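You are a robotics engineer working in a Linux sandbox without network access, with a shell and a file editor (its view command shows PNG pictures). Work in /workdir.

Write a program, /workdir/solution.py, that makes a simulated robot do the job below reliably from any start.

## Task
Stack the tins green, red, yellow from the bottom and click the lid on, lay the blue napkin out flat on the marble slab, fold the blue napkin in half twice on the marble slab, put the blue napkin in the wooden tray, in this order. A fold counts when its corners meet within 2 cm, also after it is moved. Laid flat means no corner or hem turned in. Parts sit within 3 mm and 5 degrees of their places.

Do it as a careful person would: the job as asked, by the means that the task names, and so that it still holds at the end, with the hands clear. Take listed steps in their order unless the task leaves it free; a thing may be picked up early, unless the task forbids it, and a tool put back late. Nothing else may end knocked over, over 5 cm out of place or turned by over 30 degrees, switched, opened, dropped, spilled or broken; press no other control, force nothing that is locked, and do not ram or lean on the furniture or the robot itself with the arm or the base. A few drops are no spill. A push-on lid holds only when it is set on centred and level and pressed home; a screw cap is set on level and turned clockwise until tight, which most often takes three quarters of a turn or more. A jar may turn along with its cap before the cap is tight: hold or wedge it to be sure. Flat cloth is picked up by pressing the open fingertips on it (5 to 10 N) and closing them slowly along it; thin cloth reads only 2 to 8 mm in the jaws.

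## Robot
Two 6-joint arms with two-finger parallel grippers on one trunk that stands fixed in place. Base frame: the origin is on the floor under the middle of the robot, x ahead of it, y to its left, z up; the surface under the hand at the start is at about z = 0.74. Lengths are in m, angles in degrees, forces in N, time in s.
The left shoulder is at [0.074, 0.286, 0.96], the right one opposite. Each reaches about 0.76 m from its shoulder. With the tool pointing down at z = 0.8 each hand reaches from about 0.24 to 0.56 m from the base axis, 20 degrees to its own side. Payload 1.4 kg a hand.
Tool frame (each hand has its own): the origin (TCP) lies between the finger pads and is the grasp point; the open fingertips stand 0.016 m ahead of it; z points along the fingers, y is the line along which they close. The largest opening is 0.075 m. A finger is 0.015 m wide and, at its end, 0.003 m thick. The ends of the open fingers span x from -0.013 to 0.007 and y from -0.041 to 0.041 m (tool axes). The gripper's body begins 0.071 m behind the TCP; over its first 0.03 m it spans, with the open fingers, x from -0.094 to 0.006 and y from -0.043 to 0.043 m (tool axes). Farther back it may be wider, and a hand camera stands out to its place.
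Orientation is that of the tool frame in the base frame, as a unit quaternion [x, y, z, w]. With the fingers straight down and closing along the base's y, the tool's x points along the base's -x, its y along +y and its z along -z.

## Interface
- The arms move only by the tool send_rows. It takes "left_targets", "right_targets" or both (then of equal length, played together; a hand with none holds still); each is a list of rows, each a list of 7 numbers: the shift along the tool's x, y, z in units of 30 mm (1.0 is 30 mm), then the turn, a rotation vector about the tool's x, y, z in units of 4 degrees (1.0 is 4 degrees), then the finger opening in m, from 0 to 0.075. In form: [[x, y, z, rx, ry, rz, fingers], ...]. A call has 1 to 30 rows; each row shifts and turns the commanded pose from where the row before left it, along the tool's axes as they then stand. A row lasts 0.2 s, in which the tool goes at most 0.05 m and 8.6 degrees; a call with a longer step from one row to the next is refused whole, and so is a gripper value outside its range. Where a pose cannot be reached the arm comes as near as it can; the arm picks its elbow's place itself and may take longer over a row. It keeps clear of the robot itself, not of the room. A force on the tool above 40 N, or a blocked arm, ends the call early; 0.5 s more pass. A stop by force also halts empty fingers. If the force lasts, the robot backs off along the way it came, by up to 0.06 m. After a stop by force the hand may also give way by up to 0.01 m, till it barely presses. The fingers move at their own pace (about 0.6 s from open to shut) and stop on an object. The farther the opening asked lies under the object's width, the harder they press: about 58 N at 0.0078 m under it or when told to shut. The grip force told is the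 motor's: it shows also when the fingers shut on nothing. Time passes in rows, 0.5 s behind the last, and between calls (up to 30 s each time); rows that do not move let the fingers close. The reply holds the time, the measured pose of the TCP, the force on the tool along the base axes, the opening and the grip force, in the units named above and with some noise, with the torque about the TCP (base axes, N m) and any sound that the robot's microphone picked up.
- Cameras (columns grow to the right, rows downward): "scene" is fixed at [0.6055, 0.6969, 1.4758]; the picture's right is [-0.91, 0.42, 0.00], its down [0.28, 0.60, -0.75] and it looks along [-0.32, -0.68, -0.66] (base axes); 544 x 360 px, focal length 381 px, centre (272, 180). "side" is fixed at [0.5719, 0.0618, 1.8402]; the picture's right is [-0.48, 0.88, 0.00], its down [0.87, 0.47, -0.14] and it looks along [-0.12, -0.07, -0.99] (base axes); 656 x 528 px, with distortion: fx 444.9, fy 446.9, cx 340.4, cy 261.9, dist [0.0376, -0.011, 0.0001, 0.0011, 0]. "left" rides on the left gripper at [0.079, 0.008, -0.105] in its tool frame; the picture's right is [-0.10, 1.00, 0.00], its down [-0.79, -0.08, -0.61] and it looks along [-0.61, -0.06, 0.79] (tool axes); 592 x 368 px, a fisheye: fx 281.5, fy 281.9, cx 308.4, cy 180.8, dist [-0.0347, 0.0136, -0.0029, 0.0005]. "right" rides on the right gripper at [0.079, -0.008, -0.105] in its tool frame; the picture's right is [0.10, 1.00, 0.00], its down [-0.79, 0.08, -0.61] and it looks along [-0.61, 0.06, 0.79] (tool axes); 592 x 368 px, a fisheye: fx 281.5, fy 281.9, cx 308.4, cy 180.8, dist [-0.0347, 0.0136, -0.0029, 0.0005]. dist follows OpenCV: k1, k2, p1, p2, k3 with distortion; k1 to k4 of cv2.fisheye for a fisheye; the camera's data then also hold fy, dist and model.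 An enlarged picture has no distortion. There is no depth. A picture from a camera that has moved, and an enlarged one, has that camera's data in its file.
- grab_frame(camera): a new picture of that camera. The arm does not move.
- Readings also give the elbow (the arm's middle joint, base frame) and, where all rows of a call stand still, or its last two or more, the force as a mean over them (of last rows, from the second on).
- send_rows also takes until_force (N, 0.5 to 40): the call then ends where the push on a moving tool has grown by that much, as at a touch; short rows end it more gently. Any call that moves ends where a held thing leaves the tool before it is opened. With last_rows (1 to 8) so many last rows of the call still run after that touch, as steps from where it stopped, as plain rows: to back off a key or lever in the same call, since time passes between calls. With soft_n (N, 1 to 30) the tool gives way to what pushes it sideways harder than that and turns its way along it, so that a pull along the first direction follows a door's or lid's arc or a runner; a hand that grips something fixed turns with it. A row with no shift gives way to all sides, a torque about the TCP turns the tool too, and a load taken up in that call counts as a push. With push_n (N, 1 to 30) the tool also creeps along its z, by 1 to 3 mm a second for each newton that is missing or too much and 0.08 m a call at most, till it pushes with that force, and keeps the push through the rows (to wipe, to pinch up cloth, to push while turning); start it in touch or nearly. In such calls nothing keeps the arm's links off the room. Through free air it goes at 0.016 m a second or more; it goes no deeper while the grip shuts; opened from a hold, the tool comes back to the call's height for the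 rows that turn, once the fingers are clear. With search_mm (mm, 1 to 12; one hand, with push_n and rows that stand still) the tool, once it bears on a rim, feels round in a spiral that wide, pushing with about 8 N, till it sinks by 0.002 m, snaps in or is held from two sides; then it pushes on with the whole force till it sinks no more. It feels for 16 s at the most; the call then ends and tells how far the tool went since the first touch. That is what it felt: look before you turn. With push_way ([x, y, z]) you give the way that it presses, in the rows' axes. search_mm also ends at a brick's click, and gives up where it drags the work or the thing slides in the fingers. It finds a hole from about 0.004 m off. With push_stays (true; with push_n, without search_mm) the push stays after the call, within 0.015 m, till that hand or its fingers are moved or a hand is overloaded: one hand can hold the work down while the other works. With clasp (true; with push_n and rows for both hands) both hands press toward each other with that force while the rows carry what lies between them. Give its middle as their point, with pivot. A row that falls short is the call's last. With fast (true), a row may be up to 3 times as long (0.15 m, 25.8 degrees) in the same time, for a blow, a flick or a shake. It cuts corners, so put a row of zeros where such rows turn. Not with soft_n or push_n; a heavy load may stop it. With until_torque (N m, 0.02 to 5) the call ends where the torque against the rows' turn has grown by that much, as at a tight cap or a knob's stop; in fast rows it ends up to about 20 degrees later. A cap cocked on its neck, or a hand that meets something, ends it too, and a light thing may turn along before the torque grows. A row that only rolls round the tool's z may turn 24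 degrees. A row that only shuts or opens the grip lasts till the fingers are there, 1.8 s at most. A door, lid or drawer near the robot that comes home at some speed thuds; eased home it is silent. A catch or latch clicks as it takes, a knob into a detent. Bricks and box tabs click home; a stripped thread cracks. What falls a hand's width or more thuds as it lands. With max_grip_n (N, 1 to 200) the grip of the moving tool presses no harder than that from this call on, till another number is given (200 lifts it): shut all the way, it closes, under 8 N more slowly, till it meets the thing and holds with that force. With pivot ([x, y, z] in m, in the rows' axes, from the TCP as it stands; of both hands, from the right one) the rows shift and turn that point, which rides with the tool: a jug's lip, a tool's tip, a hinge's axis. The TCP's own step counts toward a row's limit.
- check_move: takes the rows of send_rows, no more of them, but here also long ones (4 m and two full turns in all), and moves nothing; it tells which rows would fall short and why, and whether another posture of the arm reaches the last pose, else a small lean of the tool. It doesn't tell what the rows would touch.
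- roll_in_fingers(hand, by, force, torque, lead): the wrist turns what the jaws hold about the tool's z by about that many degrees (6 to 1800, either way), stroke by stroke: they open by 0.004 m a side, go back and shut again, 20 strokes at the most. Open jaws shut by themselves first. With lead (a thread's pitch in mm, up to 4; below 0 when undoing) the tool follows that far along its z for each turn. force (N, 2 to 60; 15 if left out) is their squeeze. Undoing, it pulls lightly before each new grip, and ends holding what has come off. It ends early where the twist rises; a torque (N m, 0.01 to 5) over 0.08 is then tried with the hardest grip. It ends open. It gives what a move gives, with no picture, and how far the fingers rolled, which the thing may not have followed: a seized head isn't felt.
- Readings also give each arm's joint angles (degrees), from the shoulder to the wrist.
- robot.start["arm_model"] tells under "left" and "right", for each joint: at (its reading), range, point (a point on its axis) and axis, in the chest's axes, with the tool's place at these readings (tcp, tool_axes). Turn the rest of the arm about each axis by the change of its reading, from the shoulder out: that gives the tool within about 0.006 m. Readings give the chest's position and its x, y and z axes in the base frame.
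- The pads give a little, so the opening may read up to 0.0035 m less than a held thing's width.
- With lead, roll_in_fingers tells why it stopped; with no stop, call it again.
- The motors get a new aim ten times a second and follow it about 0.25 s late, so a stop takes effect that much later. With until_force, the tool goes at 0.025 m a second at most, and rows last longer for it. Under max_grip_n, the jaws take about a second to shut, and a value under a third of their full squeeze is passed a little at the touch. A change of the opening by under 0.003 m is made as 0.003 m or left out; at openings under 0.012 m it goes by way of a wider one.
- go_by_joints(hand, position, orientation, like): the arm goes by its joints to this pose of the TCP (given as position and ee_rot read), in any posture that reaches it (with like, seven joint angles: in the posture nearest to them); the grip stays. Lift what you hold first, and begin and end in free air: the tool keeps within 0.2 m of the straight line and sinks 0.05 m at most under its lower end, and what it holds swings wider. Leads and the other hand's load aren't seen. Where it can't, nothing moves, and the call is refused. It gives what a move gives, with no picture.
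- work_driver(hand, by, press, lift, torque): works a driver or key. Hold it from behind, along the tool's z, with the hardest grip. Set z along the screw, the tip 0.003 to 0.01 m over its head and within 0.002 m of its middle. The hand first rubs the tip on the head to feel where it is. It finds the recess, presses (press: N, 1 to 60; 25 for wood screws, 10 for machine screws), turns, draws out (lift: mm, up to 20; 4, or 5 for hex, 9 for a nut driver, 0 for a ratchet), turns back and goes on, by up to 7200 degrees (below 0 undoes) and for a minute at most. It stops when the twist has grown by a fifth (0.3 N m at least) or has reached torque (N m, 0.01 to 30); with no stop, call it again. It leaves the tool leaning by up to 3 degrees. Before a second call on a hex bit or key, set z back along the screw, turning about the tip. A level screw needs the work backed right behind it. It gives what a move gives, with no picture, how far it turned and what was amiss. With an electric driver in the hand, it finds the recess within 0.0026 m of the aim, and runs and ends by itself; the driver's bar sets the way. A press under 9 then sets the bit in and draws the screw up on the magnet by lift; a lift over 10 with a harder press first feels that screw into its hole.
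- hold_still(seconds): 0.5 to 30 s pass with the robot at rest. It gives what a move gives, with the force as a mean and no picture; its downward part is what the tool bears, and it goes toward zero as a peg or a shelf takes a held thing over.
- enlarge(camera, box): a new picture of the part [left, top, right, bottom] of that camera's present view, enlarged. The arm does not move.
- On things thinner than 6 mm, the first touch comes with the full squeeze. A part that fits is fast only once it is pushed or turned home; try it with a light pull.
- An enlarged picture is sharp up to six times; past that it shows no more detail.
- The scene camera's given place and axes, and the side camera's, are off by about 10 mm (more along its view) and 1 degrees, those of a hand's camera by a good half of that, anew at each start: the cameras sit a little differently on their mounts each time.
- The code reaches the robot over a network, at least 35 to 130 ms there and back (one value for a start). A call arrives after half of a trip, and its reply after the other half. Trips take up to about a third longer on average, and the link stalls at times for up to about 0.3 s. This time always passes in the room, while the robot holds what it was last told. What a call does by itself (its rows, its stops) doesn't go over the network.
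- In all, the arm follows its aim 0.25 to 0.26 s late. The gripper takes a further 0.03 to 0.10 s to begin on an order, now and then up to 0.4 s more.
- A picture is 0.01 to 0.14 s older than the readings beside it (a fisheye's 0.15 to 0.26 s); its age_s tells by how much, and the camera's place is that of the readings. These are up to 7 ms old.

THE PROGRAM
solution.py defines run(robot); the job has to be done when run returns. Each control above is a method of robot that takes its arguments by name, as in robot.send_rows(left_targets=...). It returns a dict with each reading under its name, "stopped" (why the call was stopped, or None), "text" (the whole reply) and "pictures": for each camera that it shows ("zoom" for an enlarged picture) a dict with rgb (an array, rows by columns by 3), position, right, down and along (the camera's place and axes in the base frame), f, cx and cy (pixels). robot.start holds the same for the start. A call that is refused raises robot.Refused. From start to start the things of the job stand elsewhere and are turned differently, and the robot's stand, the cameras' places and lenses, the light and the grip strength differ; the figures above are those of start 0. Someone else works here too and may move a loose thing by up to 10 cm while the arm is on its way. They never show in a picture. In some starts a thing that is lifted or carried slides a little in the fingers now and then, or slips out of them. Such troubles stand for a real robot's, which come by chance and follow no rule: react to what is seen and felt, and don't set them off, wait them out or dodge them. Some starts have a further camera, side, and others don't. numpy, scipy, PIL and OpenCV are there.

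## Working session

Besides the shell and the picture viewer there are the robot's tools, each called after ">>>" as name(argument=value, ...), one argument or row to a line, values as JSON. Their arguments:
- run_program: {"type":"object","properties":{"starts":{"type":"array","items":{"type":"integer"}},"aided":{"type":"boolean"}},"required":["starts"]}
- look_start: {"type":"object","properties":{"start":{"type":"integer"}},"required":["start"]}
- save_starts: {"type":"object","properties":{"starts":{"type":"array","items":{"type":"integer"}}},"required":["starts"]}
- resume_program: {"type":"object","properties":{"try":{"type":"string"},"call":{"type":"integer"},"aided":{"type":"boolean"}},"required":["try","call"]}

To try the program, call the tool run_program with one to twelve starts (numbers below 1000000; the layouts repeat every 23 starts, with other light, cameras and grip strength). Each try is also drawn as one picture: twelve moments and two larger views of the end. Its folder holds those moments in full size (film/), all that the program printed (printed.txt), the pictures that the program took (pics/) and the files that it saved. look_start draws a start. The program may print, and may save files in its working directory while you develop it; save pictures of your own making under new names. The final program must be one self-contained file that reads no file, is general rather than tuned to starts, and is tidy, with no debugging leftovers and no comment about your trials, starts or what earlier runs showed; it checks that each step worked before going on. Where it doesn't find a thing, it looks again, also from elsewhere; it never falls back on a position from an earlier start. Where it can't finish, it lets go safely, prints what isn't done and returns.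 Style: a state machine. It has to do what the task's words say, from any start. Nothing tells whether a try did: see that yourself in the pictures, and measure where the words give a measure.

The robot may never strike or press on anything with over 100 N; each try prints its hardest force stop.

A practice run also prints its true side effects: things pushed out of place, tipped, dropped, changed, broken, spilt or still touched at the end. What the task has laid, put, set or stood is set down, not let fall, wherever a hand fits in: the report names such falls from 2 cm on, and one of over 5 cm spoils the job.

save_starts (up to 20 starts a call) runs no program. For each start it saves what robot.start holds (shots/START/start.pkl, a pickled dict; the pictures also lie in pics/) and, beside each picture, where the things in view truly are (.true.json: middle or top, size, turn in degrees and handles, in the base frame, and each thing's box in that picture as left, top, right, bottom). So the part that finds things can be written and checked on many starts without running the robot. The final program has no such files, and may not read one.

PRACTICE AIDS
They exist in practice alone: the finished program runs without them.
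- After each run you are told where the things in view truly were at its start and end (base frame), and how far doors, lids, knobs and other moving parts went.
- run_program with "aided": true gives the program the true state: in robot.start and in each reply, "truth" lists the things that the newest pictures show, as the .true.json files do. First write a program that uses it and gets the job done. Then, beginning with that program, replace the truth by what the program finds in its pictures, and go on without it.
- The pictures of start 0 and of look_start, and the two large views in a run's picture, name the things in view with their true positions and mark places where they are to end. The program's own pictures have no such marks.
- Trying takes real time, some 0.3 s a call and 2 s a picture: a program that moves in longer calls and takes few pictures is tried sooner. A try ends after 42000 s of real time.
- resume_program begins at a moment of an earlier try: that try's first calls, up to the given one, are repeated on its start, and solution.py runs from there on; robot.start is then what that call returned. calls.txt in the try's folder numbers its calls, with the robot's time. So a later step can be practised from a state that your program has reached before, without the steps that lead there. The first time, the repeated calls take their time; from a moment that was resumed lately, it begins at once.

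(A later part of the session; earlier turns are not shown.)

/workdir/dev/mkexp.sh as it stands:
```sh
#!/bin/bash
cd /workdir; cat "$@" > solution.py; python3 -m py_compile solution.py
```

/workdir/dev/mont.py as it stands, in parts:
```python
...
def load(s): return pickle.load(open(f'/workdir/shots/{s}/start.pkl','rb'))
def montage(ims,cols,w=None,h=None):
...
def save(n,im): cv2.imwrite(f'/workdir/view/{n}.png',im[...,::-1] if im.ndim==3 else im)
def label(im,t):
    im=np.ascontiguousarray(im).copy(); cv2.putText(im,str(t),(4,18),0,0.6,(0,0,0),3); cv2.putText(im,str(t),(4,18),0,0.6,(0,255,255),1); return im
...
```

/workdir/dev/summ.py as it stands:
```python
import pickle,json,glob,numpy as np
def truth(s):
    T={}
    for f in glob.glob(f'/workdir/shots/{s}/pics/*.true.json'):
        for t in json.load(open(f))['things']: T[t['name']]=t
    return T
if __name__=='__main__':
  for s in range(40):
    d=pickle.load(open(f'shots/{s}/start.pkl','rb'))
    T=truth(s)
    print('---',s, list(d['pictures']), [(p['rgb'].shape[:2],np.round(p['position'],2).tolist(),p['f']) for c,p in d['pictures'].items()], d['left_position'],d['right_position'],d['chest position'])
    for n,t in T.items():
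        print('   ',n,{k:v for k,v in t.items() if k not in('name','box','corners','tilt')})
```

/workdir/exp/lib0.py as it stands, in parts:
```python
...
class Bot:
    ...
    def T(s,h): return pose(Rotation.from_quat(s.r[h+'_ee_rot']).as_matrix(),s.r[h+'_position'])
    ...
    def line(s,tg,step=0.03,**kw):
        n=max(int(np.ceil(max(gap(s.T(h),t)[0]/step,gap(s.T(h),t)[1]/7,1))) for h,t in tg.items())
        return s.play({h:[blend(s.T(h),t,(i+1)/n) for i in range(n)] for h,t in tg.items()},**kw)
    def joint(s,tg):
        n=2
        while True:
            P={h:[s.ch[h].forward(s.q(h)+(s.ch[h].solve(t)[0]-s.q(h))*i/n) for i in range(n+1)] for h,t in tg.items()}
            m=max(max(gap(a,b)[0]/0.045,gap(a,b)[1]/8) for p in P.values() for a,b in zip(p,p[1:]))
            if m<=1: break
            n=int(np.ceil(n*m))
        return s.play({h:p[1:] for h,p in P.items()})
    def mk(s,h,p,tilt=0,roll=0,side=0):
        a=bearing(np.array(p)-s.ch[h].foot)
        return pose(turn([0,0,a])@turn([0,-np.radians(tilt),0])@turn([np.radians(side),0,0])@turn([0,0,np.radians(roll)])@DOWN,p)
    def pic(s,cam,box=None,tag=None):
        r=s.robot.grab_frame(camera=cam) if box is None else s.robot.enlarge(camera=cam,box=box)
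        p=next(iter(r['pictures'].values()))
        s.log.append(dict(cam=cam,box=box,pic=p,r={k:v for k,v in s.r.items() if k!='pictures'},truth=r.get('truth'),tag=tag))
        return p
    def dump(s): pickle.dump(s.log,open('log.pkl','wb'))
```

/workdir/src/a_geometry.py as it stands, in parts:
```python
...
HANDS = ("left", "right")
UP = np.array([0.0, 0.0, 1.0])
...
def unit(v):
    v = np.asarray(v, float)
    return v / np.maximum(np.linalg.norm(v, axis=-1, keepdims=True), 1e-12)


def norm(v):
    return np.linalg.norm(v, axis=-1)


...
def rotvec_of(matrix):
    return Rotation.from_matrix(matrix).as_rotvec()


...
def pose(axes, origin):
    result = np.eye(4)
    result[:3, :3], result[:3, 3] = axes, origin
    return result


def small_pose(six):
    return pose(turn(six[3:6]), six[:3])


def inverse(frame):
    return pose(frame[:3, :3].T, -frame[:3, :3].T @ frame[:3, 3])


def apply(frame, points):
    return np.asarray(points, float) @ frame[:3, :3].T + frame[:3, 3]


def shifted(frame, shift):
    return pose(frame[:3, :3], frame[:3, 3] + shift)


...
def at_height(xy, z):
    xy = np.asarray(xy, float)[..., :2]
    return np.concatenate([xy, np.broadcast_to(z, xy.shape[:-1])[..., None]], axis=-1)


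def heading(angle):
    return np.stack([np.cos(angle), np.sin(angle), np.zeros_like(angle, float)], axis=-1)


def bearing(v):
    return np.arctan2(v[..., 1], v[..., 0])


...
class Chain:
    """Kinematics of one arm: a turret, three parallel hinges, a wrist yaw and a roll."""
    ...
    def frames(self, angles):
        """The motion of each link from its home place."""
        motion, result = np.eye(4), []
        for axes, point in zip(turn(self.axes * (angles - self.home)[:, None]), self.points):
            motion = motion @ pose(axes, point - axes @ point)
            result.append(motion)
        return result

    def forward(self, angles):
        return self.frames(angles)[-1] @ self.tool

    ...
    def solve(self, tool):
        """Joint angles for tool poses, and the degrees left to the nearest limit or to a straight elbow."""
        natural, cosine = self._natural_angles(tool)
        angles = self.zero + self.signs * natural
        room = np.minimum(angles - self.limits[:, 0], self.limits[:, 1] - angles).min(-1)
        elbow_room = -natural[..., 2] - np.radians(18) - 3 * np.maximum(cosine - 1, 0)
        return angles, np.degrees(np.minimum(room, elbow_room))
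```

>>> run_program(
  starts=[1,16,13],
  aided=true,
)

```text
start 1: the program ran to its end; ended at 207 s after 189 calls; force stops 0; side effects: none; picture: runs/004_start1/film.png
truly, at the start (base frame, m): green tiffin tin middle [0.3, 0.24, 0.763], turned -172.0 degrees; red tiffin tin middle [0.258, -0.249, 0.763], turned -91.0 degrees; yellow tiffin tin middle [0.304, 0.374, 0.763], turned -49.0 degrees; tiffin lid middle [0.275, -0.375, 0.754], turned -51.0 degrees; blue napkin middle [0.548, -0.281, 0.763], its own corners [[0.548, -0.266, 0.741], [0.613, -0.341, 0.743], [0.574, -0.261, 0.79], [0.461, -0.209, 0.741]], 17% lying open; marble slab top [0.41, -0.01, 0.75], turned -90.0 degrees; lunch tray top [0.501, 0.319, 0.745], turned -91.0 degrees; wooden tray middle [0.501, 0.319, 0.751], turned -91.0 degrees
truly, at the end (base frame, m): green tiffin tin middle [0.3, 0.24, 0.763], turned -172.0 degrees; red tiffin tin middle [0.258, -0.249, 0.763], turned -91.0 degrees; yellow tiffin tin middle [0.304, 0.374, 0.763], turned -49.0 degrees; tiffin lid middle [0.275, -0.375, 0.754], turned -51.0 degrees; blue napkin middle [0.548, -0.281, 0.763], its own corners [[0.548, -0.266, 0.741], [0.613, -0.341, 0.743], [0.574, -0.261, 0.79], [0.461, -0.209, 0.741]], 17% lying open; marble slab top [0.41, -0.01, 0.75], turned -90.0 degrees; lunch tray top [0.501, 0.319, 0.745], turned -91.0 degrees
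, -0.71]
right [ -0.  -5. 124.  72.  71.  27.] [ 1.2581 -2.9878 -2.3885] 0.31 [-1.48, -0.74, -0.84]
right [ 26.  -4. 100.  75.  63.  10.] [-0.4135  1.5552 -0.8536] 0.65 [-1.59, -0.72, -1.52]
right [ -4.   5. 105.  54.  65. -86.] [-1.7723  1.3741  2.7189] 0.5 [0.02, 0.27, 0.77]
right [ 46. -19. 128.  42. 111. -32.] [ 0.9418 -3.803  -1.1958] 0.61 [1.16, 0.83, 0.95]
right [ 60. -18. 127.  68. 106. -42.] [ 0.6216  1.319  -1.5219] 0.8 [0.64, -0.3, -0.61]
right [  8.   0. 111.  59.  77. -83.] [ 1.752   3.2402 -2.2608] 0.55 [0.03, 0.39, 0.08]
right [ 45. -10. 121.  46.  78.  44.] [-0.9847 -3.804   3.4869] 0.33 [0.93, -0.31, -0.27]
right [ -5. -14. 121.  68.  71. -31.] [-0.5866  0.6303 -0.3158] 0.31 [0.61, 1.09, 0.06]
right [ 18.   3. 102.  79.  78.  22.] [-0.2877  1.7798  1.2131] 0.54 [-0.68, -0.58, -0.38]
right [ 15.   5.  80.  78.  94. -60.] [-3.1633  0.3376 -4.2644] 0.64 [-1.92, -0.11, -1.97]
right [ 14. -19. 136.  47.  82. -82.] [ 3.6133 -6.6317 -1.1503] 0.64 [0.74, 1.05, 0.95]
right [ 70.  -8. 109.  76. 113. -13.] [-2.3112  1.1231  3.7347] 0.58 [0.4, -1.49, -0.94]
right [ 49. -10. 103.  68. 108. -31.] [4.4949 0.995  1.0643] 0.72 [-0.61, 0.47, -1.18]
right [ 20. -10.  93.  76.  90. -51.] [-0.7383  2.0724  0.5063] 0.54 [-1.35, -0.28, -2.17]
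right [  9. -27. 112.  80.  80. -28.] [0.2957 1.3259 0.9618] 0.53 [1.05, 0.57, 1.33]
right [ 24.  -6. 114.  70.  84.  40.] [-3.2773  0.4606 -1.4392] 0.54 [-0.2, -0.97, 0.55]
right [ 56.  10.  96.  80. 104.  58.] [-0.003  -2.0693  1.0089] 0.17 [-0.17, -1.33, -0.59]
right [ 20. -11. 112.  70.  82. -64.] [ 0.7543  0.8007 -2.6094] 0.75 [0.04, 1.03, 0.49]
right [-16. -39. 127.  76.  58. -80.] [ 2.2445 -0.8698  1.8373] 0.44 [0.44, -0.01, 0.91]
right [ 41. -14. 112.  53. 113. -29.] [-1.5168  1.9608 -0.06  ] 0.87 [-0.65, -1.46, -1.3]
right [ 21. -27. 123.  69.  91.  14.] [ 2.3162 -0.9021 -0.2851] 0.75 [0.33, 0.53, 0.8]
right [ 22. -28. 142.  42.  68.   7.] [  5.2101 -18.3491  12.5756] 8.12 [1.06, -0.06, 0.88]
right [  9. -15. 115.  71.  75.  20.] [-1.4927 -1.3504 -3.141 ] 0.85 [-1.8, -0.06, -1.09]
right [ 16. -38. 135.  48.  88. -80.] [-0.9836  3.1979  2.1898] 0.81 [1.13, -0.69, 0.97]
right [ 13.   2.  78.  76.  96. -43.] [0.4601 1.9993 0.3079] 1.07 [-2.17, -0.14, -2.05]
right [ 22.  -0.  93.  63.  98. -63.] [ 2.5241 -2.9829 -1.9403] 0.81 [1.65, 0.36, 1.31]
right [ 23. -22. 116.  54. 104. -41.] [-1.4797  1.3787  4.0231] 0.72 [1.62, -0.05, 1.46]
right [ 40. -25. 121.  66. 106.  -7.] [ 1.1114  2.4698 -1.9747] 0.67 [1.62, 0.15, 1.32]

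start 16: the program ran to its end; ended at 243 s after 189 calls; force stops 0; side effects: none; picture: runs/004_start16/film.png
truly, at the start (base frame, m): green tiffin tin middle [0.371, 0.25, 0.763], turned -7.0 degrees; red tiffin tin middle [0.416, -0.266, 0.763], turned -91.0 degrees; yellow tiffin tin middle [0.41, 0.374, 0.763], turned -74.0 degrees; tiffin lid middle [0.402, -0.387, 0.754], turned -3.0 degrees; blue napkin middle [0.613, -0.363, 0.764], its own corners [[0.617, -0.33, 0.741], [0.698, -0.381, 0.742], [0.666, -0.309, 0.741], [0.546, -0.318, 0.741]], 14% lying open; marble slab top [0.51, -0.01, 0.75], turned -90.0 degrees; lunch tray top [0.589, 0.312, 0.745], turned -90.0 degrees
truly, at the end (base frame, m): green tiffin tin middle [0.371, 0.25, 0.763], turned -7.0 degrees; red tiffin tin middle [0.416, -0.266, 0.763], turned -91.0 degrees; yellow tiffin tin middle [0.41, 0.374, 0.763], turned -74.0 degrees; tiffin lid middle [0.402, -0.387, 0.754], turned -3.0 degrees; blue napkin middle [0.613, -0.363, 0.764], its own corners [[0.617, -0.33, 0.741], [0.698, -0.381, 0.742], [0.666, -0.309, 0.741], [0.546, -0.318, 0.741]], 14% lying open; marble slab top [0.51, -0.01, 0.75], turned -90.0 degrees; lunch tray top [0.589, 0.312, 0.745], turned -90.0 degrees
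0.83 [-1.02, 0.74, -1.38]
right [ 36. -26. 140.  25.  72.  56.] [ 3.6277 -2.2694 -0.3862] 0.83 [1.1, -0.29, 0.77]
right [ 22. -37. 130.  66.  79. -58.] [-2.765   1.8208 -1.948 ] 0.6 [-0.6, 0.42, -0.97]
right [ 54. -27. 137.  43. 114.  60.] [0.6292 0.413  3.2943] 0.34 [0.76, -0.72, 0.83]
right [ 19. -14. 115.  68.  90.  31.] [-1.9506 -1.0984 -2.2656] 0.44 [-1.87, -0.02, -1.78]
right [ 20. -22. 104.  75.  87. -70.] [ 2.0238 -0.0768 -0.9683] 0.29 [-0.07, 0.22, -1.38]
right [ 68.  11.  92.  60. 107.  56.] [-3.5018 -1.8974  2.09  ] 0.41 [-0.35, -1.99, -0.59]
right [ 43.  -8.  93.  76. 107. -23.] [2.3674 3.1438 0.3799] 0.39 [0.56, 1.69, 1.28]
right [30.  4. 93. 57. 62. 57.] [-1.9348 -1.6861 -1.0428] 0.49 [0.84, 0.65, 0.84]
right [ 28. -35. 148.  31. 102. -65.] [-1.4541  1.3583 -0.522 ] 0.63 [0.85, 0.24, 0.48]
right [ 46. -35. 150.  31. 113.  -7.] [ 14.1616 -17.3933   3.446 ] 12.32 [0.28, -1.18, -0.17]
right [ -4. -18. 122.  59.  75. -53.] [-1.3748 -0.4332 -0.8181] 0.6 [-1.03, 0.97, -1.37]
right [ 23. -16. 118.  38.  98. -67.] [-1.266  -0.0792 -0.0153] 0.53 [-1.32, -1.27, -0.86]
right [  6. -10. 128.  25.  75. -62.] [2.5978 0.4774 4.6016] 0.69 [0.44, 0.59, 1.22]
right [ 16. -17. 111.  72.  78.  19.] [-0.3888 -0.9972 -4.3122] 0.41 [0.04, -0.46, -0.96]
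right [ 18. -35. 139.  48.  76.  -3.] [ 5.3527  1.8142 46.4212] 19.11 [1.03, -0.2, 0.96]
right [ 52. -10. 112.  54.  89.  23.] [-2.8403  0.8844 -0.7943] 0.82 [-1.24, -2.41, -1.91]
right [ 18. -52. 150.  48.  87. -64.] [0.5744 1.6081 1.6721] 0.6 [-0.3, 1.33, 0.91]
right [ 20. -27. 130.  64.  85. -68.] [-1.5651 -3.1635 -2.3403] 0.46 [-1.33, -1.29, -1.4]
right [  6. -26. 129.  64.  61.  46.] [-1.2219  1.0235  0.995 ] 1.09 [-0.8, 0.17, -0.73]
right [ 40. -17. 119.  41.  71.  52.] [ 0.5208 -0.5155  1.2323] 0.52 [-0.4, -0.14, -0.57]
right [ 39. -19. 130.  52.  92. -49.] [2.1963 2.8428 1.3036] 0.58 [0.21, 1.22, 0.44]
right [ 42. -19. 108.  72.  97.  57.] [-0.5948 -1.2253 -2.5844] 0.53 [0.04, -0.36, -1.33]
right [ 27. -32. 134.  52.  90. -10.] [0.1192 0.4855 2.8435] 0.57 [0.21, 1.55, 0.93]
right [  1. -12. 115.  50.  77. -52.] [-2.4751  1.1519 -2.2878] 0.58 [-1.31, 0.77, -0.98]
right [ 35.  20.  88.  64. 106. -67.] [ 1.2702 -1.0101  1.7254] 0.75 [-1.59, -1.82, -0.88]
right [ 42. -20. 112.  73.  95.  12.] [ 3.2971 -0.8889  1.2105] 0.6 [1.35, -0.2, 1.26]
right [ 16.  10.  90.  68.  87. -42.] [-3.4618 -2.5311 -2.2153] 0.97 [-2.52, -0.03, -1.23]
right [ 46. -36. 118.  65. 111. -42.] [2.009  2.0763 0.7847] 0.87 [1.3, 0.12, 1.41]

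start 13: the program ran to its end; ended at 223 s after 189 calls; force stops 0; side effects: none; picture: runs/004_start13/film.png
truly, at the start (base frame, m): green tiffin tin middle [0.344, 0.324, 0.763], turned 1.0 degrees; red tiffin tin middle [0.42, -0.194, 0.763], turned -97.0 degrees; yellow tiffin tin middle [0.334, 0.442, 0.763], turned 91.0 degrees; tiffin lid middle [0.413, -0.317, 0.754], turned -72.0 degrees; blue napkin middle [0.613, -0.252, 0.764], its own corners [[0.629, -0.228, 0.741], [0.708, -0.301, 0.741], [0.673, -0.215, 0.741], [0.505, -0.163, 0.741]], 18% lying open; marble slab top [0.46, 0.04, 0.75], turned -90.0 degrees; lunch tray top [0.536, 0.367, 0.745], turned -86.0 degrees; wooden tray middle [0.536, 0.367, 0.751], turned -86.0 degrees
truly, at the end (base frame, m): green tiffin tin middle [0.344, 0.324, 0.763], turned 1.0 degrees; red tiffin tin middle [0.42, -0.194, 0.763], turned -97.0 degrees; yellow tiffin tin middle [0.334, 0.442, 0.763], turned 91.0 degrees; tiffin lid middle [0.413, -0.317, 0.754], turned -72.0 degrees; blue napkin middle [0.613, -0.252, 0.764], its own corners [[0.629, -0.228, 0.741], [0.708, -0.301, 0.741], [0.673, -0.215, 0.741], [0.505, -0.163, 0.741]], 18% lying open; marble slab top [0.46, 0.04, 0.75], turned -90.0 degrees; lunch tray top [0.536, 0.367, 0.745], turned -86.0 degrees
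0.4145  1.6435] 0.78 [0.47, 1.46, 1.19]
right [ 10. -11. 114.  49.  77. -52.] [-2.5751  0.0519 -2.3878] 0.33 [-1.95, 0.29, -1.26]
right [ 15.  29.  76.  74.  72. -52.] [ 0.7945 -0.9566 -0.488 ] 0.26 [-2.3, -0.79, -1.15]
right [ 51. -12. 106.  70.  95.  12.] [1.4971 1.3111 0.4105] 0.4 [1.18, 2.08, 2.0]
right [ 24.  13.  86.  68.  87. -42.] [-3.3618 -1.6311  0.9847] 0.4 [-2.11, -0.9, -1.19]
right [ 14.   3. 110.  50.  71. -77.] [ 2.4866  1.7693 -0.0264] 0.41 [1.81, 0.95, 0.62]
right [  5. -34. 150.  26.  67. -56.] [ 2.3978 -0.7751 -0.9101] 0.65 [0.62, 0.26, 1.13]
right [ 69.  42.  54.  76. 111.  67.] [-0.5211 -0.304   3.8753] 0.6 [-0.57, -2.89, -1.16]
right [ 39.  11.  91.  76. 104. -80.] [-0.6228  0.07   -0.4968] 0.8 [1.17, 1.86, 0.69]
right [ 23.  -6. 103.  75.  84. -80.] [ 0.0942 -0.3412 -0.6427] 0.27 [1.47, 1.25, 1.03]
right [ 18.   8. 101.  68.  82.  23.] [-2.8067 -0.5264  0.3603] 0.53 [-1.8, -0.26, -0.87]
right [ 68.  15.  86.  82. 107.  -6.] [1.3611 0.7813 0.388 ] 1.15 [-0.66, -2.34, -1.2]
right [35.  2. 95. 61. 65. 52.] [ 0.4137  0.4516 -1.5631] 1.14 [0.05, 0.6, -0.35]
right [ 23.   6.  72.  82.  96. -54.] [-0.8402  1.3475 -0.3437] 0.68 [-0.2, 0.14, -0.65]
right [ 34. -12. 139.  16.  92. -41.] [ 0.3784 -3.3719 -0.549 ] 0.63 [1.83, 0.92, 0.6]
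right [ 14.  20.  76.  78.  69. -67.] [-0.9253 -0.2685  0.0272] 0.59 [-2.29, -0.08, -1.16]
right [  3. -15. 139.  23.  65. -72.] [ 1.4417  0.9372 -0.8882] 0.61 [2.55, 0.65, 0.44]
right [ 49. -21. 122.  61. 103. -19.] [-1.8455 -0.523  -0.2124] 0.75 [-0.48, -0.67, -1.04]
right [ 41.  -8. 112.  62. 111.  13.] [-0.7837 -0.9877  1.6378] 0.3 [-1.63, -1.12, -1.53]
right [ 45. -18. 104.  75. 109.  -5.] [ 1.6476  1.9157 -2.0061] 0.72 [0.61, 0.14, -0.63]
right [ 18. -10. 104.  74.  86.  -3.] [-1.1295 -1.1608  3.3451] 0.27 [-0.01, 0.7, 1.15]
right [34.  2. 94. 73. 63. 12.] [-2.0135 -1.5448 -1.7536] 0.29 [-1.65, -1.27, -0.97]
right [  5. -19. 127.  54.  58.   5.] [ 2.734   2.4484 -0.1474] 0.23 [1.49, 0.63, 0.9]
right [ 10.  20.  70.  64.  86. -59.] [-1.4552 -0.735   0.5344] 0.53 [-3.04, -0.85, -2.28]
right [21. -4. 93. 81. 72.  5.] [ 3.6556 -0.8854 -0.9571] 0.66 [1.69, -0.15, 1.01]
right [  4.   6. 105.  54.  66. -85.] [-3.6723  1.3741  0.8189] 0.46 [-0.28, 0.3, 0.51]
right [ 27. -14. 113.  45.  91. -44.] [ 1.198  -0.787  -0.5704] 1.02 [1.56, 0.3, 1.36]
right [ 37.  -0. 116.  46.  74.  66.] [1.945  0.3331 0.3294] 0.83 [0.06, -0.52, 0.35]
right [ 71. -16. 109.  80. 121. -19.] [-1.3987 -0.0295 -3.2254] 0.81 [0.53, 0.1, -0.63]
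```

```bash
cd /workdir; cat > dev/v1.py <<'E'
import sys; sys.path.insert(0,'/workdir/dev')
from mont import *
L=pickle.load(open('runs/004_start1/log.pkl','rb'))
for l in L[2:6]: print(l['box'],l['pic']['rgb'].shape,l['pic']['f'],l['pic']['cx'],l['pic']['cy'],l['pic']['along'])
save('a',montage([label(l['pic']['rgb'],i) for i,l in enumerate(L) if i in(2,3,4,5,6,7,8,40,41)],3,592,400))
E
python3 dev/v1.py
```

```text
[0, 0, 592, 368] (592, 592, 3) 138.0 295.8 295.8 [ 0.6105 -0.0557 -0.7901]
[100, 0, 500, 250] (592, 592, 3) 267.0 316.3 390.3 [ 0.6106 -0.0557 -0.7901]
[200, 110, 420, 250] (592, 592, 3) 696.3 290.9 298.1 [ 0.6106 -0.0557 -0.7901]
[200, 110, 420, 250] (592, 592, 3) 696.3 290.9 298.1 [ 0.6079  0.0629 -0.7915]
```

View /workdir/view/a.png

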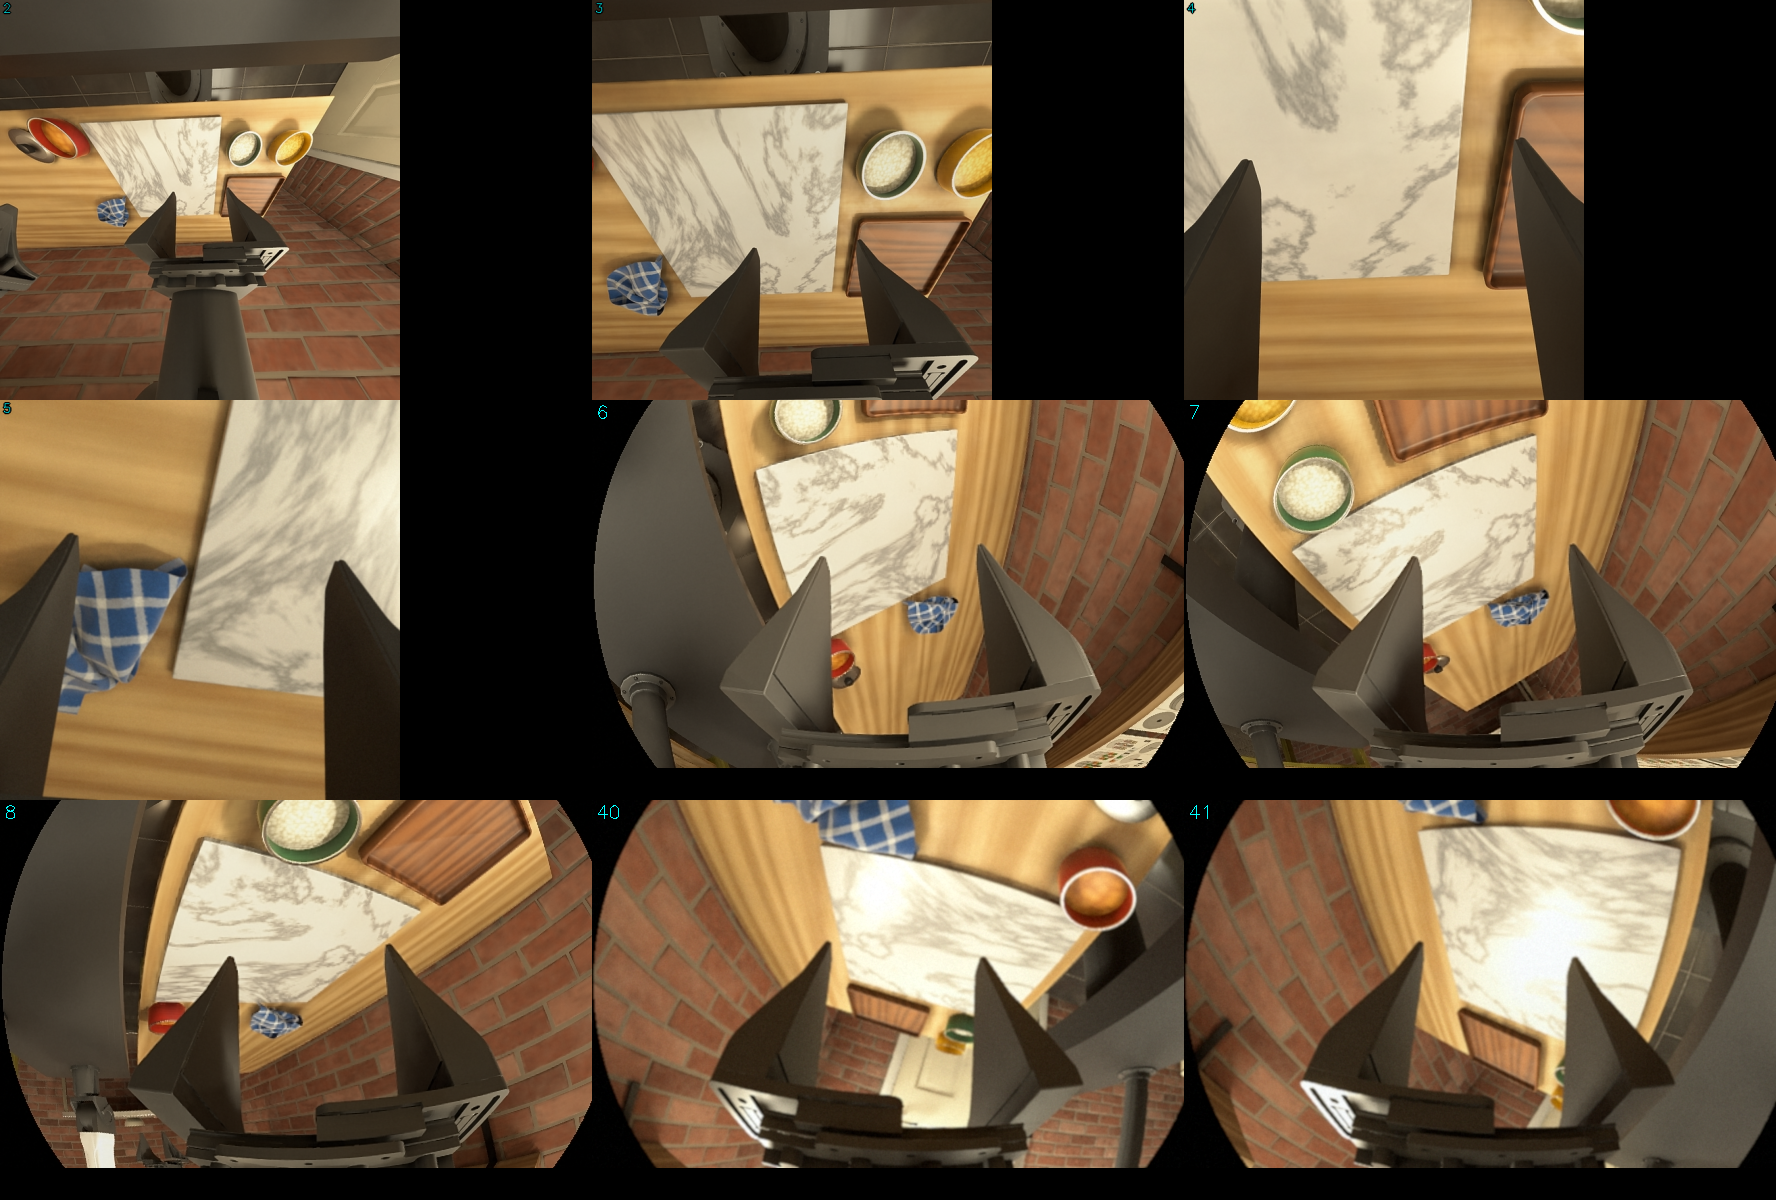

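```bash
cd /workdir; cat > exp/view0.py <<'E'
class View:
    def __init__(self, picture, frame=None):
        self.rgb = np.ascontiguousarray(picture["rgb"], np.uint8)
        self.focal = np.array([picture["f"], picture.get("fy", picture["f"])])
        self.centre = np.array([picture["cx"], picture["cy"]]) - 0.5
        self.fisheye = np.array(picture["dist"]) if picture.get("model") == "fisheye" else None
        self.radial = np.array(picture["dist"]) if picture.get("model") == "radial" else None
        axes = np.c_[picture["right"], picture["down"], picture["along"]]
        self.told = pose(Rotation.from_matrix(axes).as_matrix(), picture["position"])
        self.frame = self.told if frame is None else frame
    def pixels(self, local):
        if self.fisheye is None:
            p=local[..., :2] / np.maximum(local[..., 2:], 1e-3)
            if self.radial is not None:
                k1,k2,p1,p2,k3=self.radial; r2=(p**2).sum(-1,keepdims=True); x,y=p[...,:1],p[...,1:]
                p=p*(1+k1*r2+k2*r2**2+k3*r2**3)+np.concatenate([2*p1*x*y+p2*(r2+2*x*x),p1*(r2+2*y*y)+2*p2*x*y],-1)
            return p * self.focal + self.centre
        angle = np.arctan2(norm(local[..., :2]), local[..., 2])
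        bent = angle * np.polyval([*self.fisheye[::-1], 1], angle ** 2)
        return unit(local[..., :2]) * bent[..., None] * self.focal + self.centre
    def project(self, points):
        return self.pixels(apply(inverse(self.frame), points))
    def rays(self, pixels):
        plane = (np.asarray(pixels, float) - self.centre) / self.focal
        if self.fisheye is None:
            return unit(at_height(plane, 1.0))
        angles = np.linspace(0, 1.5, 400)
        angle = np.interp(norm(plane), angles * np.polyval([*self.fisheye[::-1], 1], angles ** 2), angles)
        return at_height(unit(plane) * np.sin(angle)[..., None], np.cos(angle))
    def on_plane(self, pixels, z):
        rays = self.rays(pixels) @ self.frame[:3, :3].T
        return self.frame[:3, 3] + rays * (z - self.frame[2, 3]) / rays[..., 2:]
    def sample(self, points, image=None):
        px = self.project(points).astype(np.float32)
        return cv2.remap(self.rgb.astype(np.float32) if image is None else image, px, None, cv2.INTER_LINEAR)
    def top(self,c,half=0.25,res=0.001,z=0.75):
        g=np.arange(half,-half,-res); X,Y=np.meshgrid(g,g,indexing='ij')
        return self.sample(np.dstack([c[0]+X,c[1]+Y,np.full_like(X,z)]),self.rgb)

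def slab_edges(view, slab, reach):
    found=[]
    rng=np.random.default_rng(0)
    for side in range(4):
        out,along=heading(side*np.pi/2),heading((side+1)*np.pi/2)
        s=np.linspace(-0.175,0.175,50)
        base=slab+0.185*out+s[:,None]*along
        px=view.project(base); tang=unit(view.project(base+0.002*along)-px)
        n=tang[:,::-1]*[1,-1]; n*=np.sign(np.sum(n*(view.project(base+0.002*out)-px),1))[:,None]
        R=int(reach*view.focal[0])+14
        t=np.arange(-R,R+.1,.5)
        P=(px[:,None]+n[:,None]*t[None,:,None]).astype(np.float32)
        c=cv2.remap(view.rgb.astype(np.float32),P,None,cv2.INTER_LINEAR)
        ratio=c[...,2]/(c[...,0]+1); g=c[...,1]/(c[...,0]+1)
        step=-ndimage.gaussian_filter1d(c[...,2],1.6,axis=1,order=1)
        sm=lambda a,k:np.roll(ndimage.uniform_filter1d(a,8,axis=1),-k,1)
        ok=(sm(ratio,-8)>0.62)&(sm(ratio,-8)<1.15)&(sm(c[...,1],-8)>120)&(sm(ratio,20)<sm(ratio,-8)-0.15)&(sm(c[...,0],20)>90)&(sm(g,20)>0.62)&(sm(g,20)<0.92)
        peak=(step>np.roll(step,1,1))&(step>=np.roll(step,-1,1))&(step>4)&ok
        peak[:,:20]=peak[:,-24:]=False
        sc=np.where(peak,step,0); j=sc.argmax(1); i=np.nonzero(sc.max(1)>0)[0]; j=j[i]
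        if len(i)<6: continue
        a,b_,d=step[i,j-1],step[i,j],step[i,j+1]
        rays=view.rays(px[i]+n[i]*(t[j]+.5*.5*(a-d)/(a-2*b_+d))[:,None])
        pr=rng.integers(len(i),size=(200,2)); N=unit(np.cross(rays[pr[:,0]],rays[pr[:,1]]))[pr[:,0]!=pr[:,1]]
        inl=abs(N@rays.T)<0.6/view.focal[0]; inl=inl[inl.sum(1).argmax()]
        if inl.sum()>=6: found+= [(side,*r) for r in rays[inl]]
    return np.array(found).reshape(-1,4)

def slab_res(frame,E,slab,yaw=0):
    out=heading(E[:,0]*np.pi/2+yaw); al=heading((E[:,0]+1)*np.pi/2+yaw)
    N=unit(np.cross(slab+0.185*out-frame[:3,3],al))
    return np.sum(N*(E[:,1:]@frame[:3,:3].T),1)
def fit_view(v,slab):
    for reach in (0.14,0.05,0.01):
        E=slab_edges(v,slab,reach)
        if len(E)<12: return None
        r=least_squares(lambda x:np.r_[slab_res(v.told@small_pose(x),E,slab)*v.focal[0]/0.4,x[:3]/0.03,x[3:]/0.1],np.zeros(6),loss='soft_l1',x_scale=0.01)
        v.frame=v.told@small_pose(r.x)
    return E,r
E
cat > dev/cal1.py <<'E'
import sys; sys.path.insert(0,'/workdir/dev')
from mont import *
for f in ('src/a_geometry.py','exp/lib0.py','exp/view0.py'): exec(open('/workdir/'+f).read())
from summ import truth
out=[];ims=[]
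for s in (1,16,13):
  L=pickle.load(open(f'runs/004_start{s}/log.pkl','rb')); slab=np.array(truth(s)['marble slab']['top'])
  for i,l in enumerate(L):
    v=View(l['pic']); res=fit_view(v,slab)
    if res is None: print(s,i,'none'); continue
    E,r=res; sd=np.sqrt(np.diag(np.linalg.inv(r.jac.T@r.jac)))
    cnt=np.bincount(E[:,0].astype(int),minlength=4)
    if s==1 and i<14: print(s,i,l['cam'],cnt,round(np.std(r.fun[:-6])*.4,2),(r.x[:3]*1e3).round(1),np.degrees(r.x[3:]).round(2),(sd[:3]*1e3).round(1))
    out.append(dict(s=s,i=i,h=l['cam'],E=E,told=v.told,frame=v.frame,r=l['r'],cnt=cnt,rms=np.std(r.fun[:-6])*.4,slab=slab,box=l['box']))
pickle.dump(out,open('dev/cal1.pkl','wb'))
print(sum((o['cnt']>=6).all() and o['rms']<0.4 for o in out),len(out))
E
python3 dev/cal1.py
```

```text
1 0 left [25 48 15 38] 0.17 [-7.6 -1.2  3.8] [-1.12  3.07 -1.99] [0.7 0.8 0.4]
1 1 right [21 15 36 38] 0.17 [-11.7   2.    1.4] [ 0.74  2.92 -3.83] [0.6 1.5 0.4]
1 2 left [20 50 50 36] 0.09 [-6.4 -1.2  5.8] [-1.04  2.84 -2.03] [1.3 1.6 0.5]
1 3 left [23 50 47 39] 0.11 [-6.4 -1.2  5.4] [-1.11  2.87 -2.05] [0.6 0.8 0.2]
1 4 left [26 36  0  0] 0.15 [-7.4 -0.4  1.5] [-0.95  2.95 -2.1 ] [ 7.8 25.5 29.3]
1 5 right [20  0  0 25] 0.17 [-11.7  -4.3   0.8] [ 0.03  2.85 -3.8 ] [ 5.9 25.2 29.9]
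1 6 left [41 48 30 34] 0.18 [-8.4  2.9  1.7] [ 0.68  2.68 -1.85] [1.2 0.7 0.4]
1 7 left [46 39 27 23] 0.18 [-7.8  4.1  0.9] [ 0.85  1.82 -2.7 ] [1.1 0.6 0.2]
1 8 left [42 40 50  9] 0.17 [-7.1  0.3  1.6] [ 0.26  2.52 -2.08] [0.8 0.7 0.5]
1 9 left [27 40 28 22] 0.17 [-7.1  3.2  1.5] [ 0.98  1.9  -2.41] [1.2 0.3 0.3]
1 10 left [46 43 40 15] 0.17 [-9.4  4.6 -0.2] [ 0.83  2.33 -2.28] [2.2 0.9 0.3]
1 11 left [45 50 38 19] 0.18 [-9.7  4.5  2.7] [ 1.3   2.53 -2.42] [1.9 0.6 0.6]
1 12 left [24 50 50 32] 0.2 [-5.5 -0.6  3.4] [-1.2   2.61 -1.95] [0.9 0.7 0.9]
1 13 left [39 50 50 19] 0.21 [-7.9  0.7  2.6] [ 0.86  2.75 -2.07] [0.7 0.8 0.6]
176 198
```

```bash
cd /workdir; cat > dev/cal2.py <<'E'
import sys; sys.path.insert(0,'/workdir/dev')
from mont import *
for f in ('src/a_geometry.py','exp/lib0.py','exp/view0.py'): exec(open('/workdir/'+f).read())
np.set_printoptions(precision=2,suppress=True,linewidth=200)
O=pickle.load(open('dev/cal1.pkl','rb'))
def grav(c,q):
    F=c.frames(q); P=[apply(F[i],c.points[i]) for i in range(6)]; T=F[5]@c.tool
    ms=[(1,(P[1]+P[2])/2,1.4),(2,(P[2]+P[3])/2,0.9),(3,P[4],0.45),(4,P[4],0.35),(5,apply(T,[-0.044,0,-0.11]),0.6),(5,apply(T,[0.06,0,-0.105]),0.05)]
    return np.array([sum(np.cross(p-P[j],[0,0,-9.81*m])@(F[j][:3,:3]@c.axes[j]) for k,p,m in ms if k>=j) for j in range(6)])
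for s in (1,16,13):
  d=load(s)
  for h in HANDS:
    c=Chain(d['arm_model'][h],pose(np.eye(3),[0,0,0.96]))
    C=inverse(c.tool)@View(d['pictures'][h]).told
    o=[x for x in O if x['s']==s and x['h']==h and (x['cnt']>=10).all() and x['rms']<0.35 and x['box'] is None]
    Q=[c.solve(x['told']@inverse(C))[0] for x in o]; G=[grav(c,q) for q in Q]
    print('==',s,h,len(o),C[:3,3]*1e3)
    for mode in (0,1,2):
      def cam(x,k): return c.forward(Q[k]+x[:6]+(mode>0)*x[12:18]*G[k]+(mode>1)*x[18:24]*np.tanh(G[k]/0.05))@C@small_pose(x[6:12])
      def f(x): return np.r_[np.concatenate([slab_res(cam(x,k),o[k]['E'],o[k]['slab'])*281 for k in range(len(o))]),x[:6]/0.05,x[6:9]/0.006,x[9:12]/0.01,x[12:]/0.02]
      r=least_squares(f,np.zeros(24),x_scale=0.01,loss='soft_l1'); x=r.x
      Ci=inverse(C@small_pose(x[6:12]))
      D=np.array([np.r_[((o[k]['frame']@Ci)[:3,3]-(cam(x,k)@Ci)[:3,3])*1e3,np.degrees(rotvec_of((o[k]['frame']@inverse(cam(x,k)))[:3,:3]))] for k in range(len(o))])
      print(mode,'px',np.std(r.fun).round(2),'tcp',D.std(0),'off',np.degrees(x[:6]),'mount',x[6:9]*1e3,np.degrees(x[9:12]))
      if mode==2:
        print('    comp',np.degrees(x[12:18]),'play',np.degrees(x[18:24]))
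        dq=np.array([np.degrees(c.solve(o[k]['frame']@Ci)[0]-c.solve(cam(x,k)@Ci)[0]) for k in range(len(o))]); print('    dq sd',dq.std(0))
E
python3 dev/cal2.py
```

```text
== 1 left 30 [  79.33    7.41 -103.5 ]
0 px 0.85 tcp [0.91 0.78 1.04 0.14 0.17 0.15] off [-0.   -0.06  0.02  0.14  1.09  3.28] mount [0.79 0.64 3.02] [-0.34 -0.18 -0.29]
1 px 0.8 tcp [0.85 0.81 0.96 0.16 0.14 0.15] off [-0.04 -0.35  0.3  -0.12  1.06  3.19] mount [1.23 1.99 2.65] [-0.23 -0.21 -0.34]
2 px 0.7 tcp [0.83 0.79 1.04 0.14 0.11 0.15] off [-0.02 -0.41  0.47 -0.18  1.05  3.18] mount [1.22 2.07 1.99] [-0.27 -0.18 -0.3 ]
    comp [ 0.    0.01 -0.05 -0.03 -2.18 -0.17] play [0.   0.33 0.07 0.05 0.23 0.04]
    dq sd [0.25 0.28 0.33 0.25 0.18 0.18]
== 1 right 20 [  78.54   -6.72 -104.73]
0 px 1.05 tcp [2.39 2.3  3.16 0.37 0.78 0.22] off [-0.44  0.61 -0.77  1.27 -0.58 -4.94] mount [-1.17  3.94  2.55] [ 0.33 -0.35 -0.41]
1 px 0.92 tcp [2.09 2.08 3.07 0.38 0.63 0.21] off [-0.45  0.11 -3.03  1.83 -0.62 -5.07] mount [-1.53  0.36  6.12] [ 0.2  -0.41 -0.44]
2 px 0.88 tcp [2.01 2.06 2.94 0.38 0.6  0.21] off [-0.53  0.02 -1.9   1.61 -0.69 -5.17] mount [-1.81  0.43  5.89] [ 0.19 -0.43 -0.45]
    comp [-0.    0.03  0.25  0.25  1.53 -0.01] play [ 0.   -0.05 -0.26  0.18 -0.09  0.12]
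    dq sd [0.66 0.98 1.24 1.13 0.3  0.87]
== 16 left 30 [  79.23    7.3  -103.6 ]
0 px 1.49 tcp [2.14 3.37 3.22 0.45 0.24 0.23] off [-0.46  0.85 -0.77  2.69  0.68 -1.31] mount [4.42 7.98 4.69] [ 0.62 -0.14 -0.13]
1 px 1.38 tcp [1.72 3.32 3.09 0.34 0.24 0.18] off [-0.4   1.61 -3.39  3.07  0.64 -1.29] mount [4.11 5.81 4.58] [ 0.24  0.01 -0.01]
2 px 1.26 tcp [1.6  3.09 3.19 0.33 0.24 0.17] off [-0.44  1.43 -2.05  3.01  0.62 -1.41] mount [4.08 4.38 5.73] [0.09 0.02 0.  ]
    comp [-0.   -0.06  0.15  0.21 -4.97 -0.19] play [ 0.    0.31 -0.27  0.18  0.51  0.27]
    dq sd [0.78 0.67 1.07 1.08 0.5  0.82]
== 16 right 17 [  79.26   -6.98 -103.86]
0 px 0.55 tcp [1.01 2.2  2.03 0.29 0.27 0.16] off [ 0.37 -0.35  0.36 -0.77  0.75  0.11] mount [ -3.23   9.15 -17.4 ] [-0.53 -0.55 -0.25]
1 px 0.48 tcp [0.86 1.9  2.14 0.25 0.26 0.16] off [ 0.36 -1.23  1.17 -0.93  0.77  0.07] mount [ -3.47   9.06 -15.22] [-0.39 -0.5  -0.23]
2 px 0.43 tcp [0.83 1.98 2.11 0.25 0.26 0.16] off [ 0.36 -0.99  0.89 -0.89  0.77  0.06] mount [ -3.36   8.96 -15.48] [-0.43 -0.51 -0.23]
    comp [ 0.    0.06 -0.06  0.26 -0.99  0.22] play [ 0.   -0.15  0.14  0.02  0.22 -0.15]
    dq sd [0.72 0.76 1.   0.84 0.52 0.75]
== 13 left 30 [  79.26    7.25 -103.3 ]
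0 px 1.12 tcp [1.62 1.43 1.65 0.25 0.21 0.14] off [-1.28  0.44 -0.92  2.3  -1.75 -2.41] mount [ 2.91  6.36 -5.23] [-0.02 -0.31 -0.19]
1 px 1.07 tcp [1.48 1.46 1.66 0.23 0.19 0.14] off [-1.2   0.54 -1.58  2.01 -1.74 -2.42] mount [ 3.36  6.81 -6.28] [-0.06 -0.29 -0.19]
2 px 0.93 tcp [1.24 1.43 1.75 0.21 0.21 0.13] off [-1.18  0.67 -2.01  2.04 -1.77 -2.52] mount [ 3.2   6.67 -6.28] [-0.07 -0.21 -0.13]
    comp [ 0.   -0.    0.27 -0.3  -3.19 -0.41] play [ 0.    0.06 -0.27  0.32  0.32  0.41]
    dq sd [0.33 0.41 0.72 0.49 0.2  0.36]
== 13 right 26 [  78.62   -6.74 -104.71]
0 px 0.83 tcp [1.24 2.21 2.5  0.46 0.21 0.16] off [ 1.12  0.37 -0.21 -1.48  1.24 -3.8 ] mount [ 5.17 -1.06 -8.54] [-0.12 -0.37 -0.72]
1 px 0.72 tcp [0.95 2.15 2.46 0.41 0.25 0.14] off [ 1.07 -1.31  0.55 -1.79  1.22 -3.83] mount [ 5.36 -0.86 -5.09] [ 0.17 -0.36 -0.71]
2 px 0.69 tcp [1.03 2.12 2.53 0.4  0.28 0.15] off [ 1.03 -1.2   0.34 -1.89  1.19 -3.85] mount [ 5.49 -0.53 -5.25] [ 0.17 -0.37 -0.74]
    comp [-0.    0.08  0.11  0.07 -0.43  0.05] play [ 0.   -0.18  0.05  0.06  0.22 -0.14]
    dq sd [0.6  0.97 1.24 1.02 0.49 0.61]
```

```bash
cd /workdir; cat >> exp/lib0.py <<'E'
    off={'left':np.radians([0,-0.06,0.02,0.14,1.09,3.28]),'right':np.radians([-0.44,0.61,-0.77,1.27,-0.58,-4.94])}
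    def cmd(s,h,T):
        q,room=s.ch[h].solve(T)
        if room<0: log('UNREACHABLE',h,T[:3,3],room)
        return s.ch[h].forward(q-s.off[h])
    def true(s,h): return s.ch[h].forward(s.ch[h].solve(s.T(h))[0]+s.off[h])
    def tip(s,h): return apply(s.true(h),[0,0,0.016])
    def go(s,tg,**kw): return s.line({h:s.cmd(h,t) for h,t in tg.items()},**kw)
    def goj(s,tg): return s.joint({h:s.cmd(h,t) for h,t in tg.items()})
    def tipose(s,h,p,tilt,close):
        "tips at p, closing direction close (angle), leaning about the closing axis away from the foot"
        best=None
        for y in (heading(close),-heading(close)):
            f=np.cross(y,UP); f*=np.sign(f@(np.array(p)-s.ch[h].foot))
            z=-UP*np.cos(np.radians(tilt))+f*np.sin(np.radians(tilt))
            T=pose(np.c_[np.cross(y,z),y,z],np.array(p)-0.016*z); room=s.ch[h].solve(T)[1]
            if best is None or room>best[0]: best=(room,T)
        return best[1]
    def radial(s,h,p): return bearing(np.array(p)-s.ch[h].foot)+np.pi/2
    def grip(s,hs,w):
        for h in hs: s.open[h]=w
        s.r=s.robot.send_rows(**{h+'_targets':[[0,0,0,0,0,0,w]] for h in hs})
    def zoom(s,cam,pts,tag=None):
        p0=s.base[cam] if cam in s.base else None
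        v=View(p0)
        if cam in HANDS: v.frame=s.T(cam)@s.mount[cam]
        px=v.project(np.array(pts)); H,W=v.rgb.shape[:2]
        box=np.clip(np.r_[px.min(0),px.max(0)],0,[W,H,W,H]).round().astype(int).tolist()
        return s.pic(cam,box,tag)
    def setup(s):
        s.base={c:s.pic(c) for c in ('scene','side','left','right')}; s.log=[]
        s.mount={h:inverse(s.T(h))@View(s.base[h]).told for h in HANDS}
        for h in HANDS: s.open[h]=0.0 if s.r[h+'_finger_force']>10 else s.r[h+'_opening']
    def ball(s,cam,c,r,tag=None): return s.zoom(cam,np.array(c)+r*np.r_[np.eye(3),-np.eye(3)],tag)
    def thing(s,n):
        for t in s.r.get('truth',[]):
            if t['name']==n: return t
    def nap(s,tag=''):
        t=s.thing('blue napkin'); c=np.array(t['own_corners']); log(tag,'t',s.r['time'],'napkin',c.tolist(),'open',t.get('lies_open'),'top',t['top_z'],'sides',norm(c-np.roll(c,-1,0)).round(3)); return c
    def st(s,h,tag=''): log(tag,h,'tip',s.tip(h),'F',s.r[h+'_wrist_force'],'open',s.r[h+'_opening'],s.r[h+'_finger_force'],s.r['stopped'])
    def pinch(s,h,p,tilt,close,w=0.035,push=5):
        T=s.tipose(h,p,tilt,close); s.open[h]=w
        s.goj({h:shifted(T,0.08*UP)}); s.go({h:shifted(T,0.008*UP)},step=0.02); s.st(h,'above')
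        way=(s.T(h)[:3,:3].T@-UP).tolist()
        s.r=s.robot.send_rows(**{h+'_targets':[[0,0,0,0,0,0,w]]*10},push_n=push,push_way=way,push_stays=True); s.st(h,'pushed')
        s.r=s.robot.send_rows(**{h+'_targets':[[0,0,0,0,0,0,x] for x in [*np.linspace(w,0,8),0,0]]},push_n=push,push_way=way); s.open[h]=0.; s.st(h,'closed')
_lf=open('log.txt','a') if 'runs' in __import__('os').getcwd() else None
def log(*a): print(*a,file=_lf,flush=True)
E
cat > exp/c1.py <<'E'
def run(robot):
    b=Bot(robot); b.setup(); slab=np.array([0.41,-0.01,0.75])
    try:
        c=b.nap(); mid=np.array(b.thing('blue napkin')['centre'])
        b.ball('scene',mid,0.13)
        p=c[3]+0.02*unit(mid-c[3]); p[2]=0.74
        b.goj({'left':b.mk('left',[0.3,0.3,1.05],60,0,-50)})
        b.pinch('right',p,10,b.radial('right',p))
        b.pic('right',[200,80,420,260])
        b.go({'right':shifted(b.true('right'),0.08*UP)},step=0.015); b.st('right'); b.nap()
        b.pic('right',[200,80,420,260]); b.ball('scene',mid,0.15)
        q=[0.46,-0.15,1.24]
        b.go({'right':b.tipose('right',q,72,b.radial('right',q))}); b.nap()
        q=[0.46,0.05,1.24]
        b.go({'right':b.tipose('right',q,78,b.radial('right',q))}); b.nap()
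        for i in range(3):
            b.r=robot.hold_still(seconds=0.5); b.pic('left'); b.nap()
        b.ball('scene',[0.46,0.05,1.0],0.25); b.ball('side',[0.46,0.05,1.0],0.2); b.pic('right')
        q=[0.46,0.08,1.13]
        b.go({'right':b.tipose('right',q,65,b.radial('right',q))}); b.nap()
        q=[0.29,-0.13,0.77]
        b.go({'right':b.tipose('right',q,30,b.radial('right',q))},step=0.02); b.nap()
        b.grip(['right'],0.05); b.nap()
        b.go({'right':shifted(b.true('right'),0.1*UP)}); b.goj({'right':b.mk('right',[0.25,-0.4,1.0],10)}); b.nap()
        b.ball('side',slab,0.25); b.ball('scene',slab,0.25); b.nap()
    finally: b.dump()
E
cat > dev/show.py <<'E'
#!/usr/bin/env python3
import sys; sys.path.insert(0,'/workdir/dev')
from mont import *
L=pickle.load(open(sys.argv[1]+'/log.pkl','rb')); cols=int(sys.argv[2]); w=int(sys.argv[3]); h=int(sys.argv[4])
idx=eval(sys.argv[5]) if len(sys.argv)>5 else range(len(L))
save('a',montage([label(L[i]['pic']['rgb'],f"{i} {L[i]['cam']} {L[i]['tag'] or ''}") for i in idx],cols,w,h))
E
chmod +x dev/show.py; dev/mkexp.sh src/a_geometry.py exp/lib0.py exp/view0.py exp/c1.py
```

```text
(no output)
```

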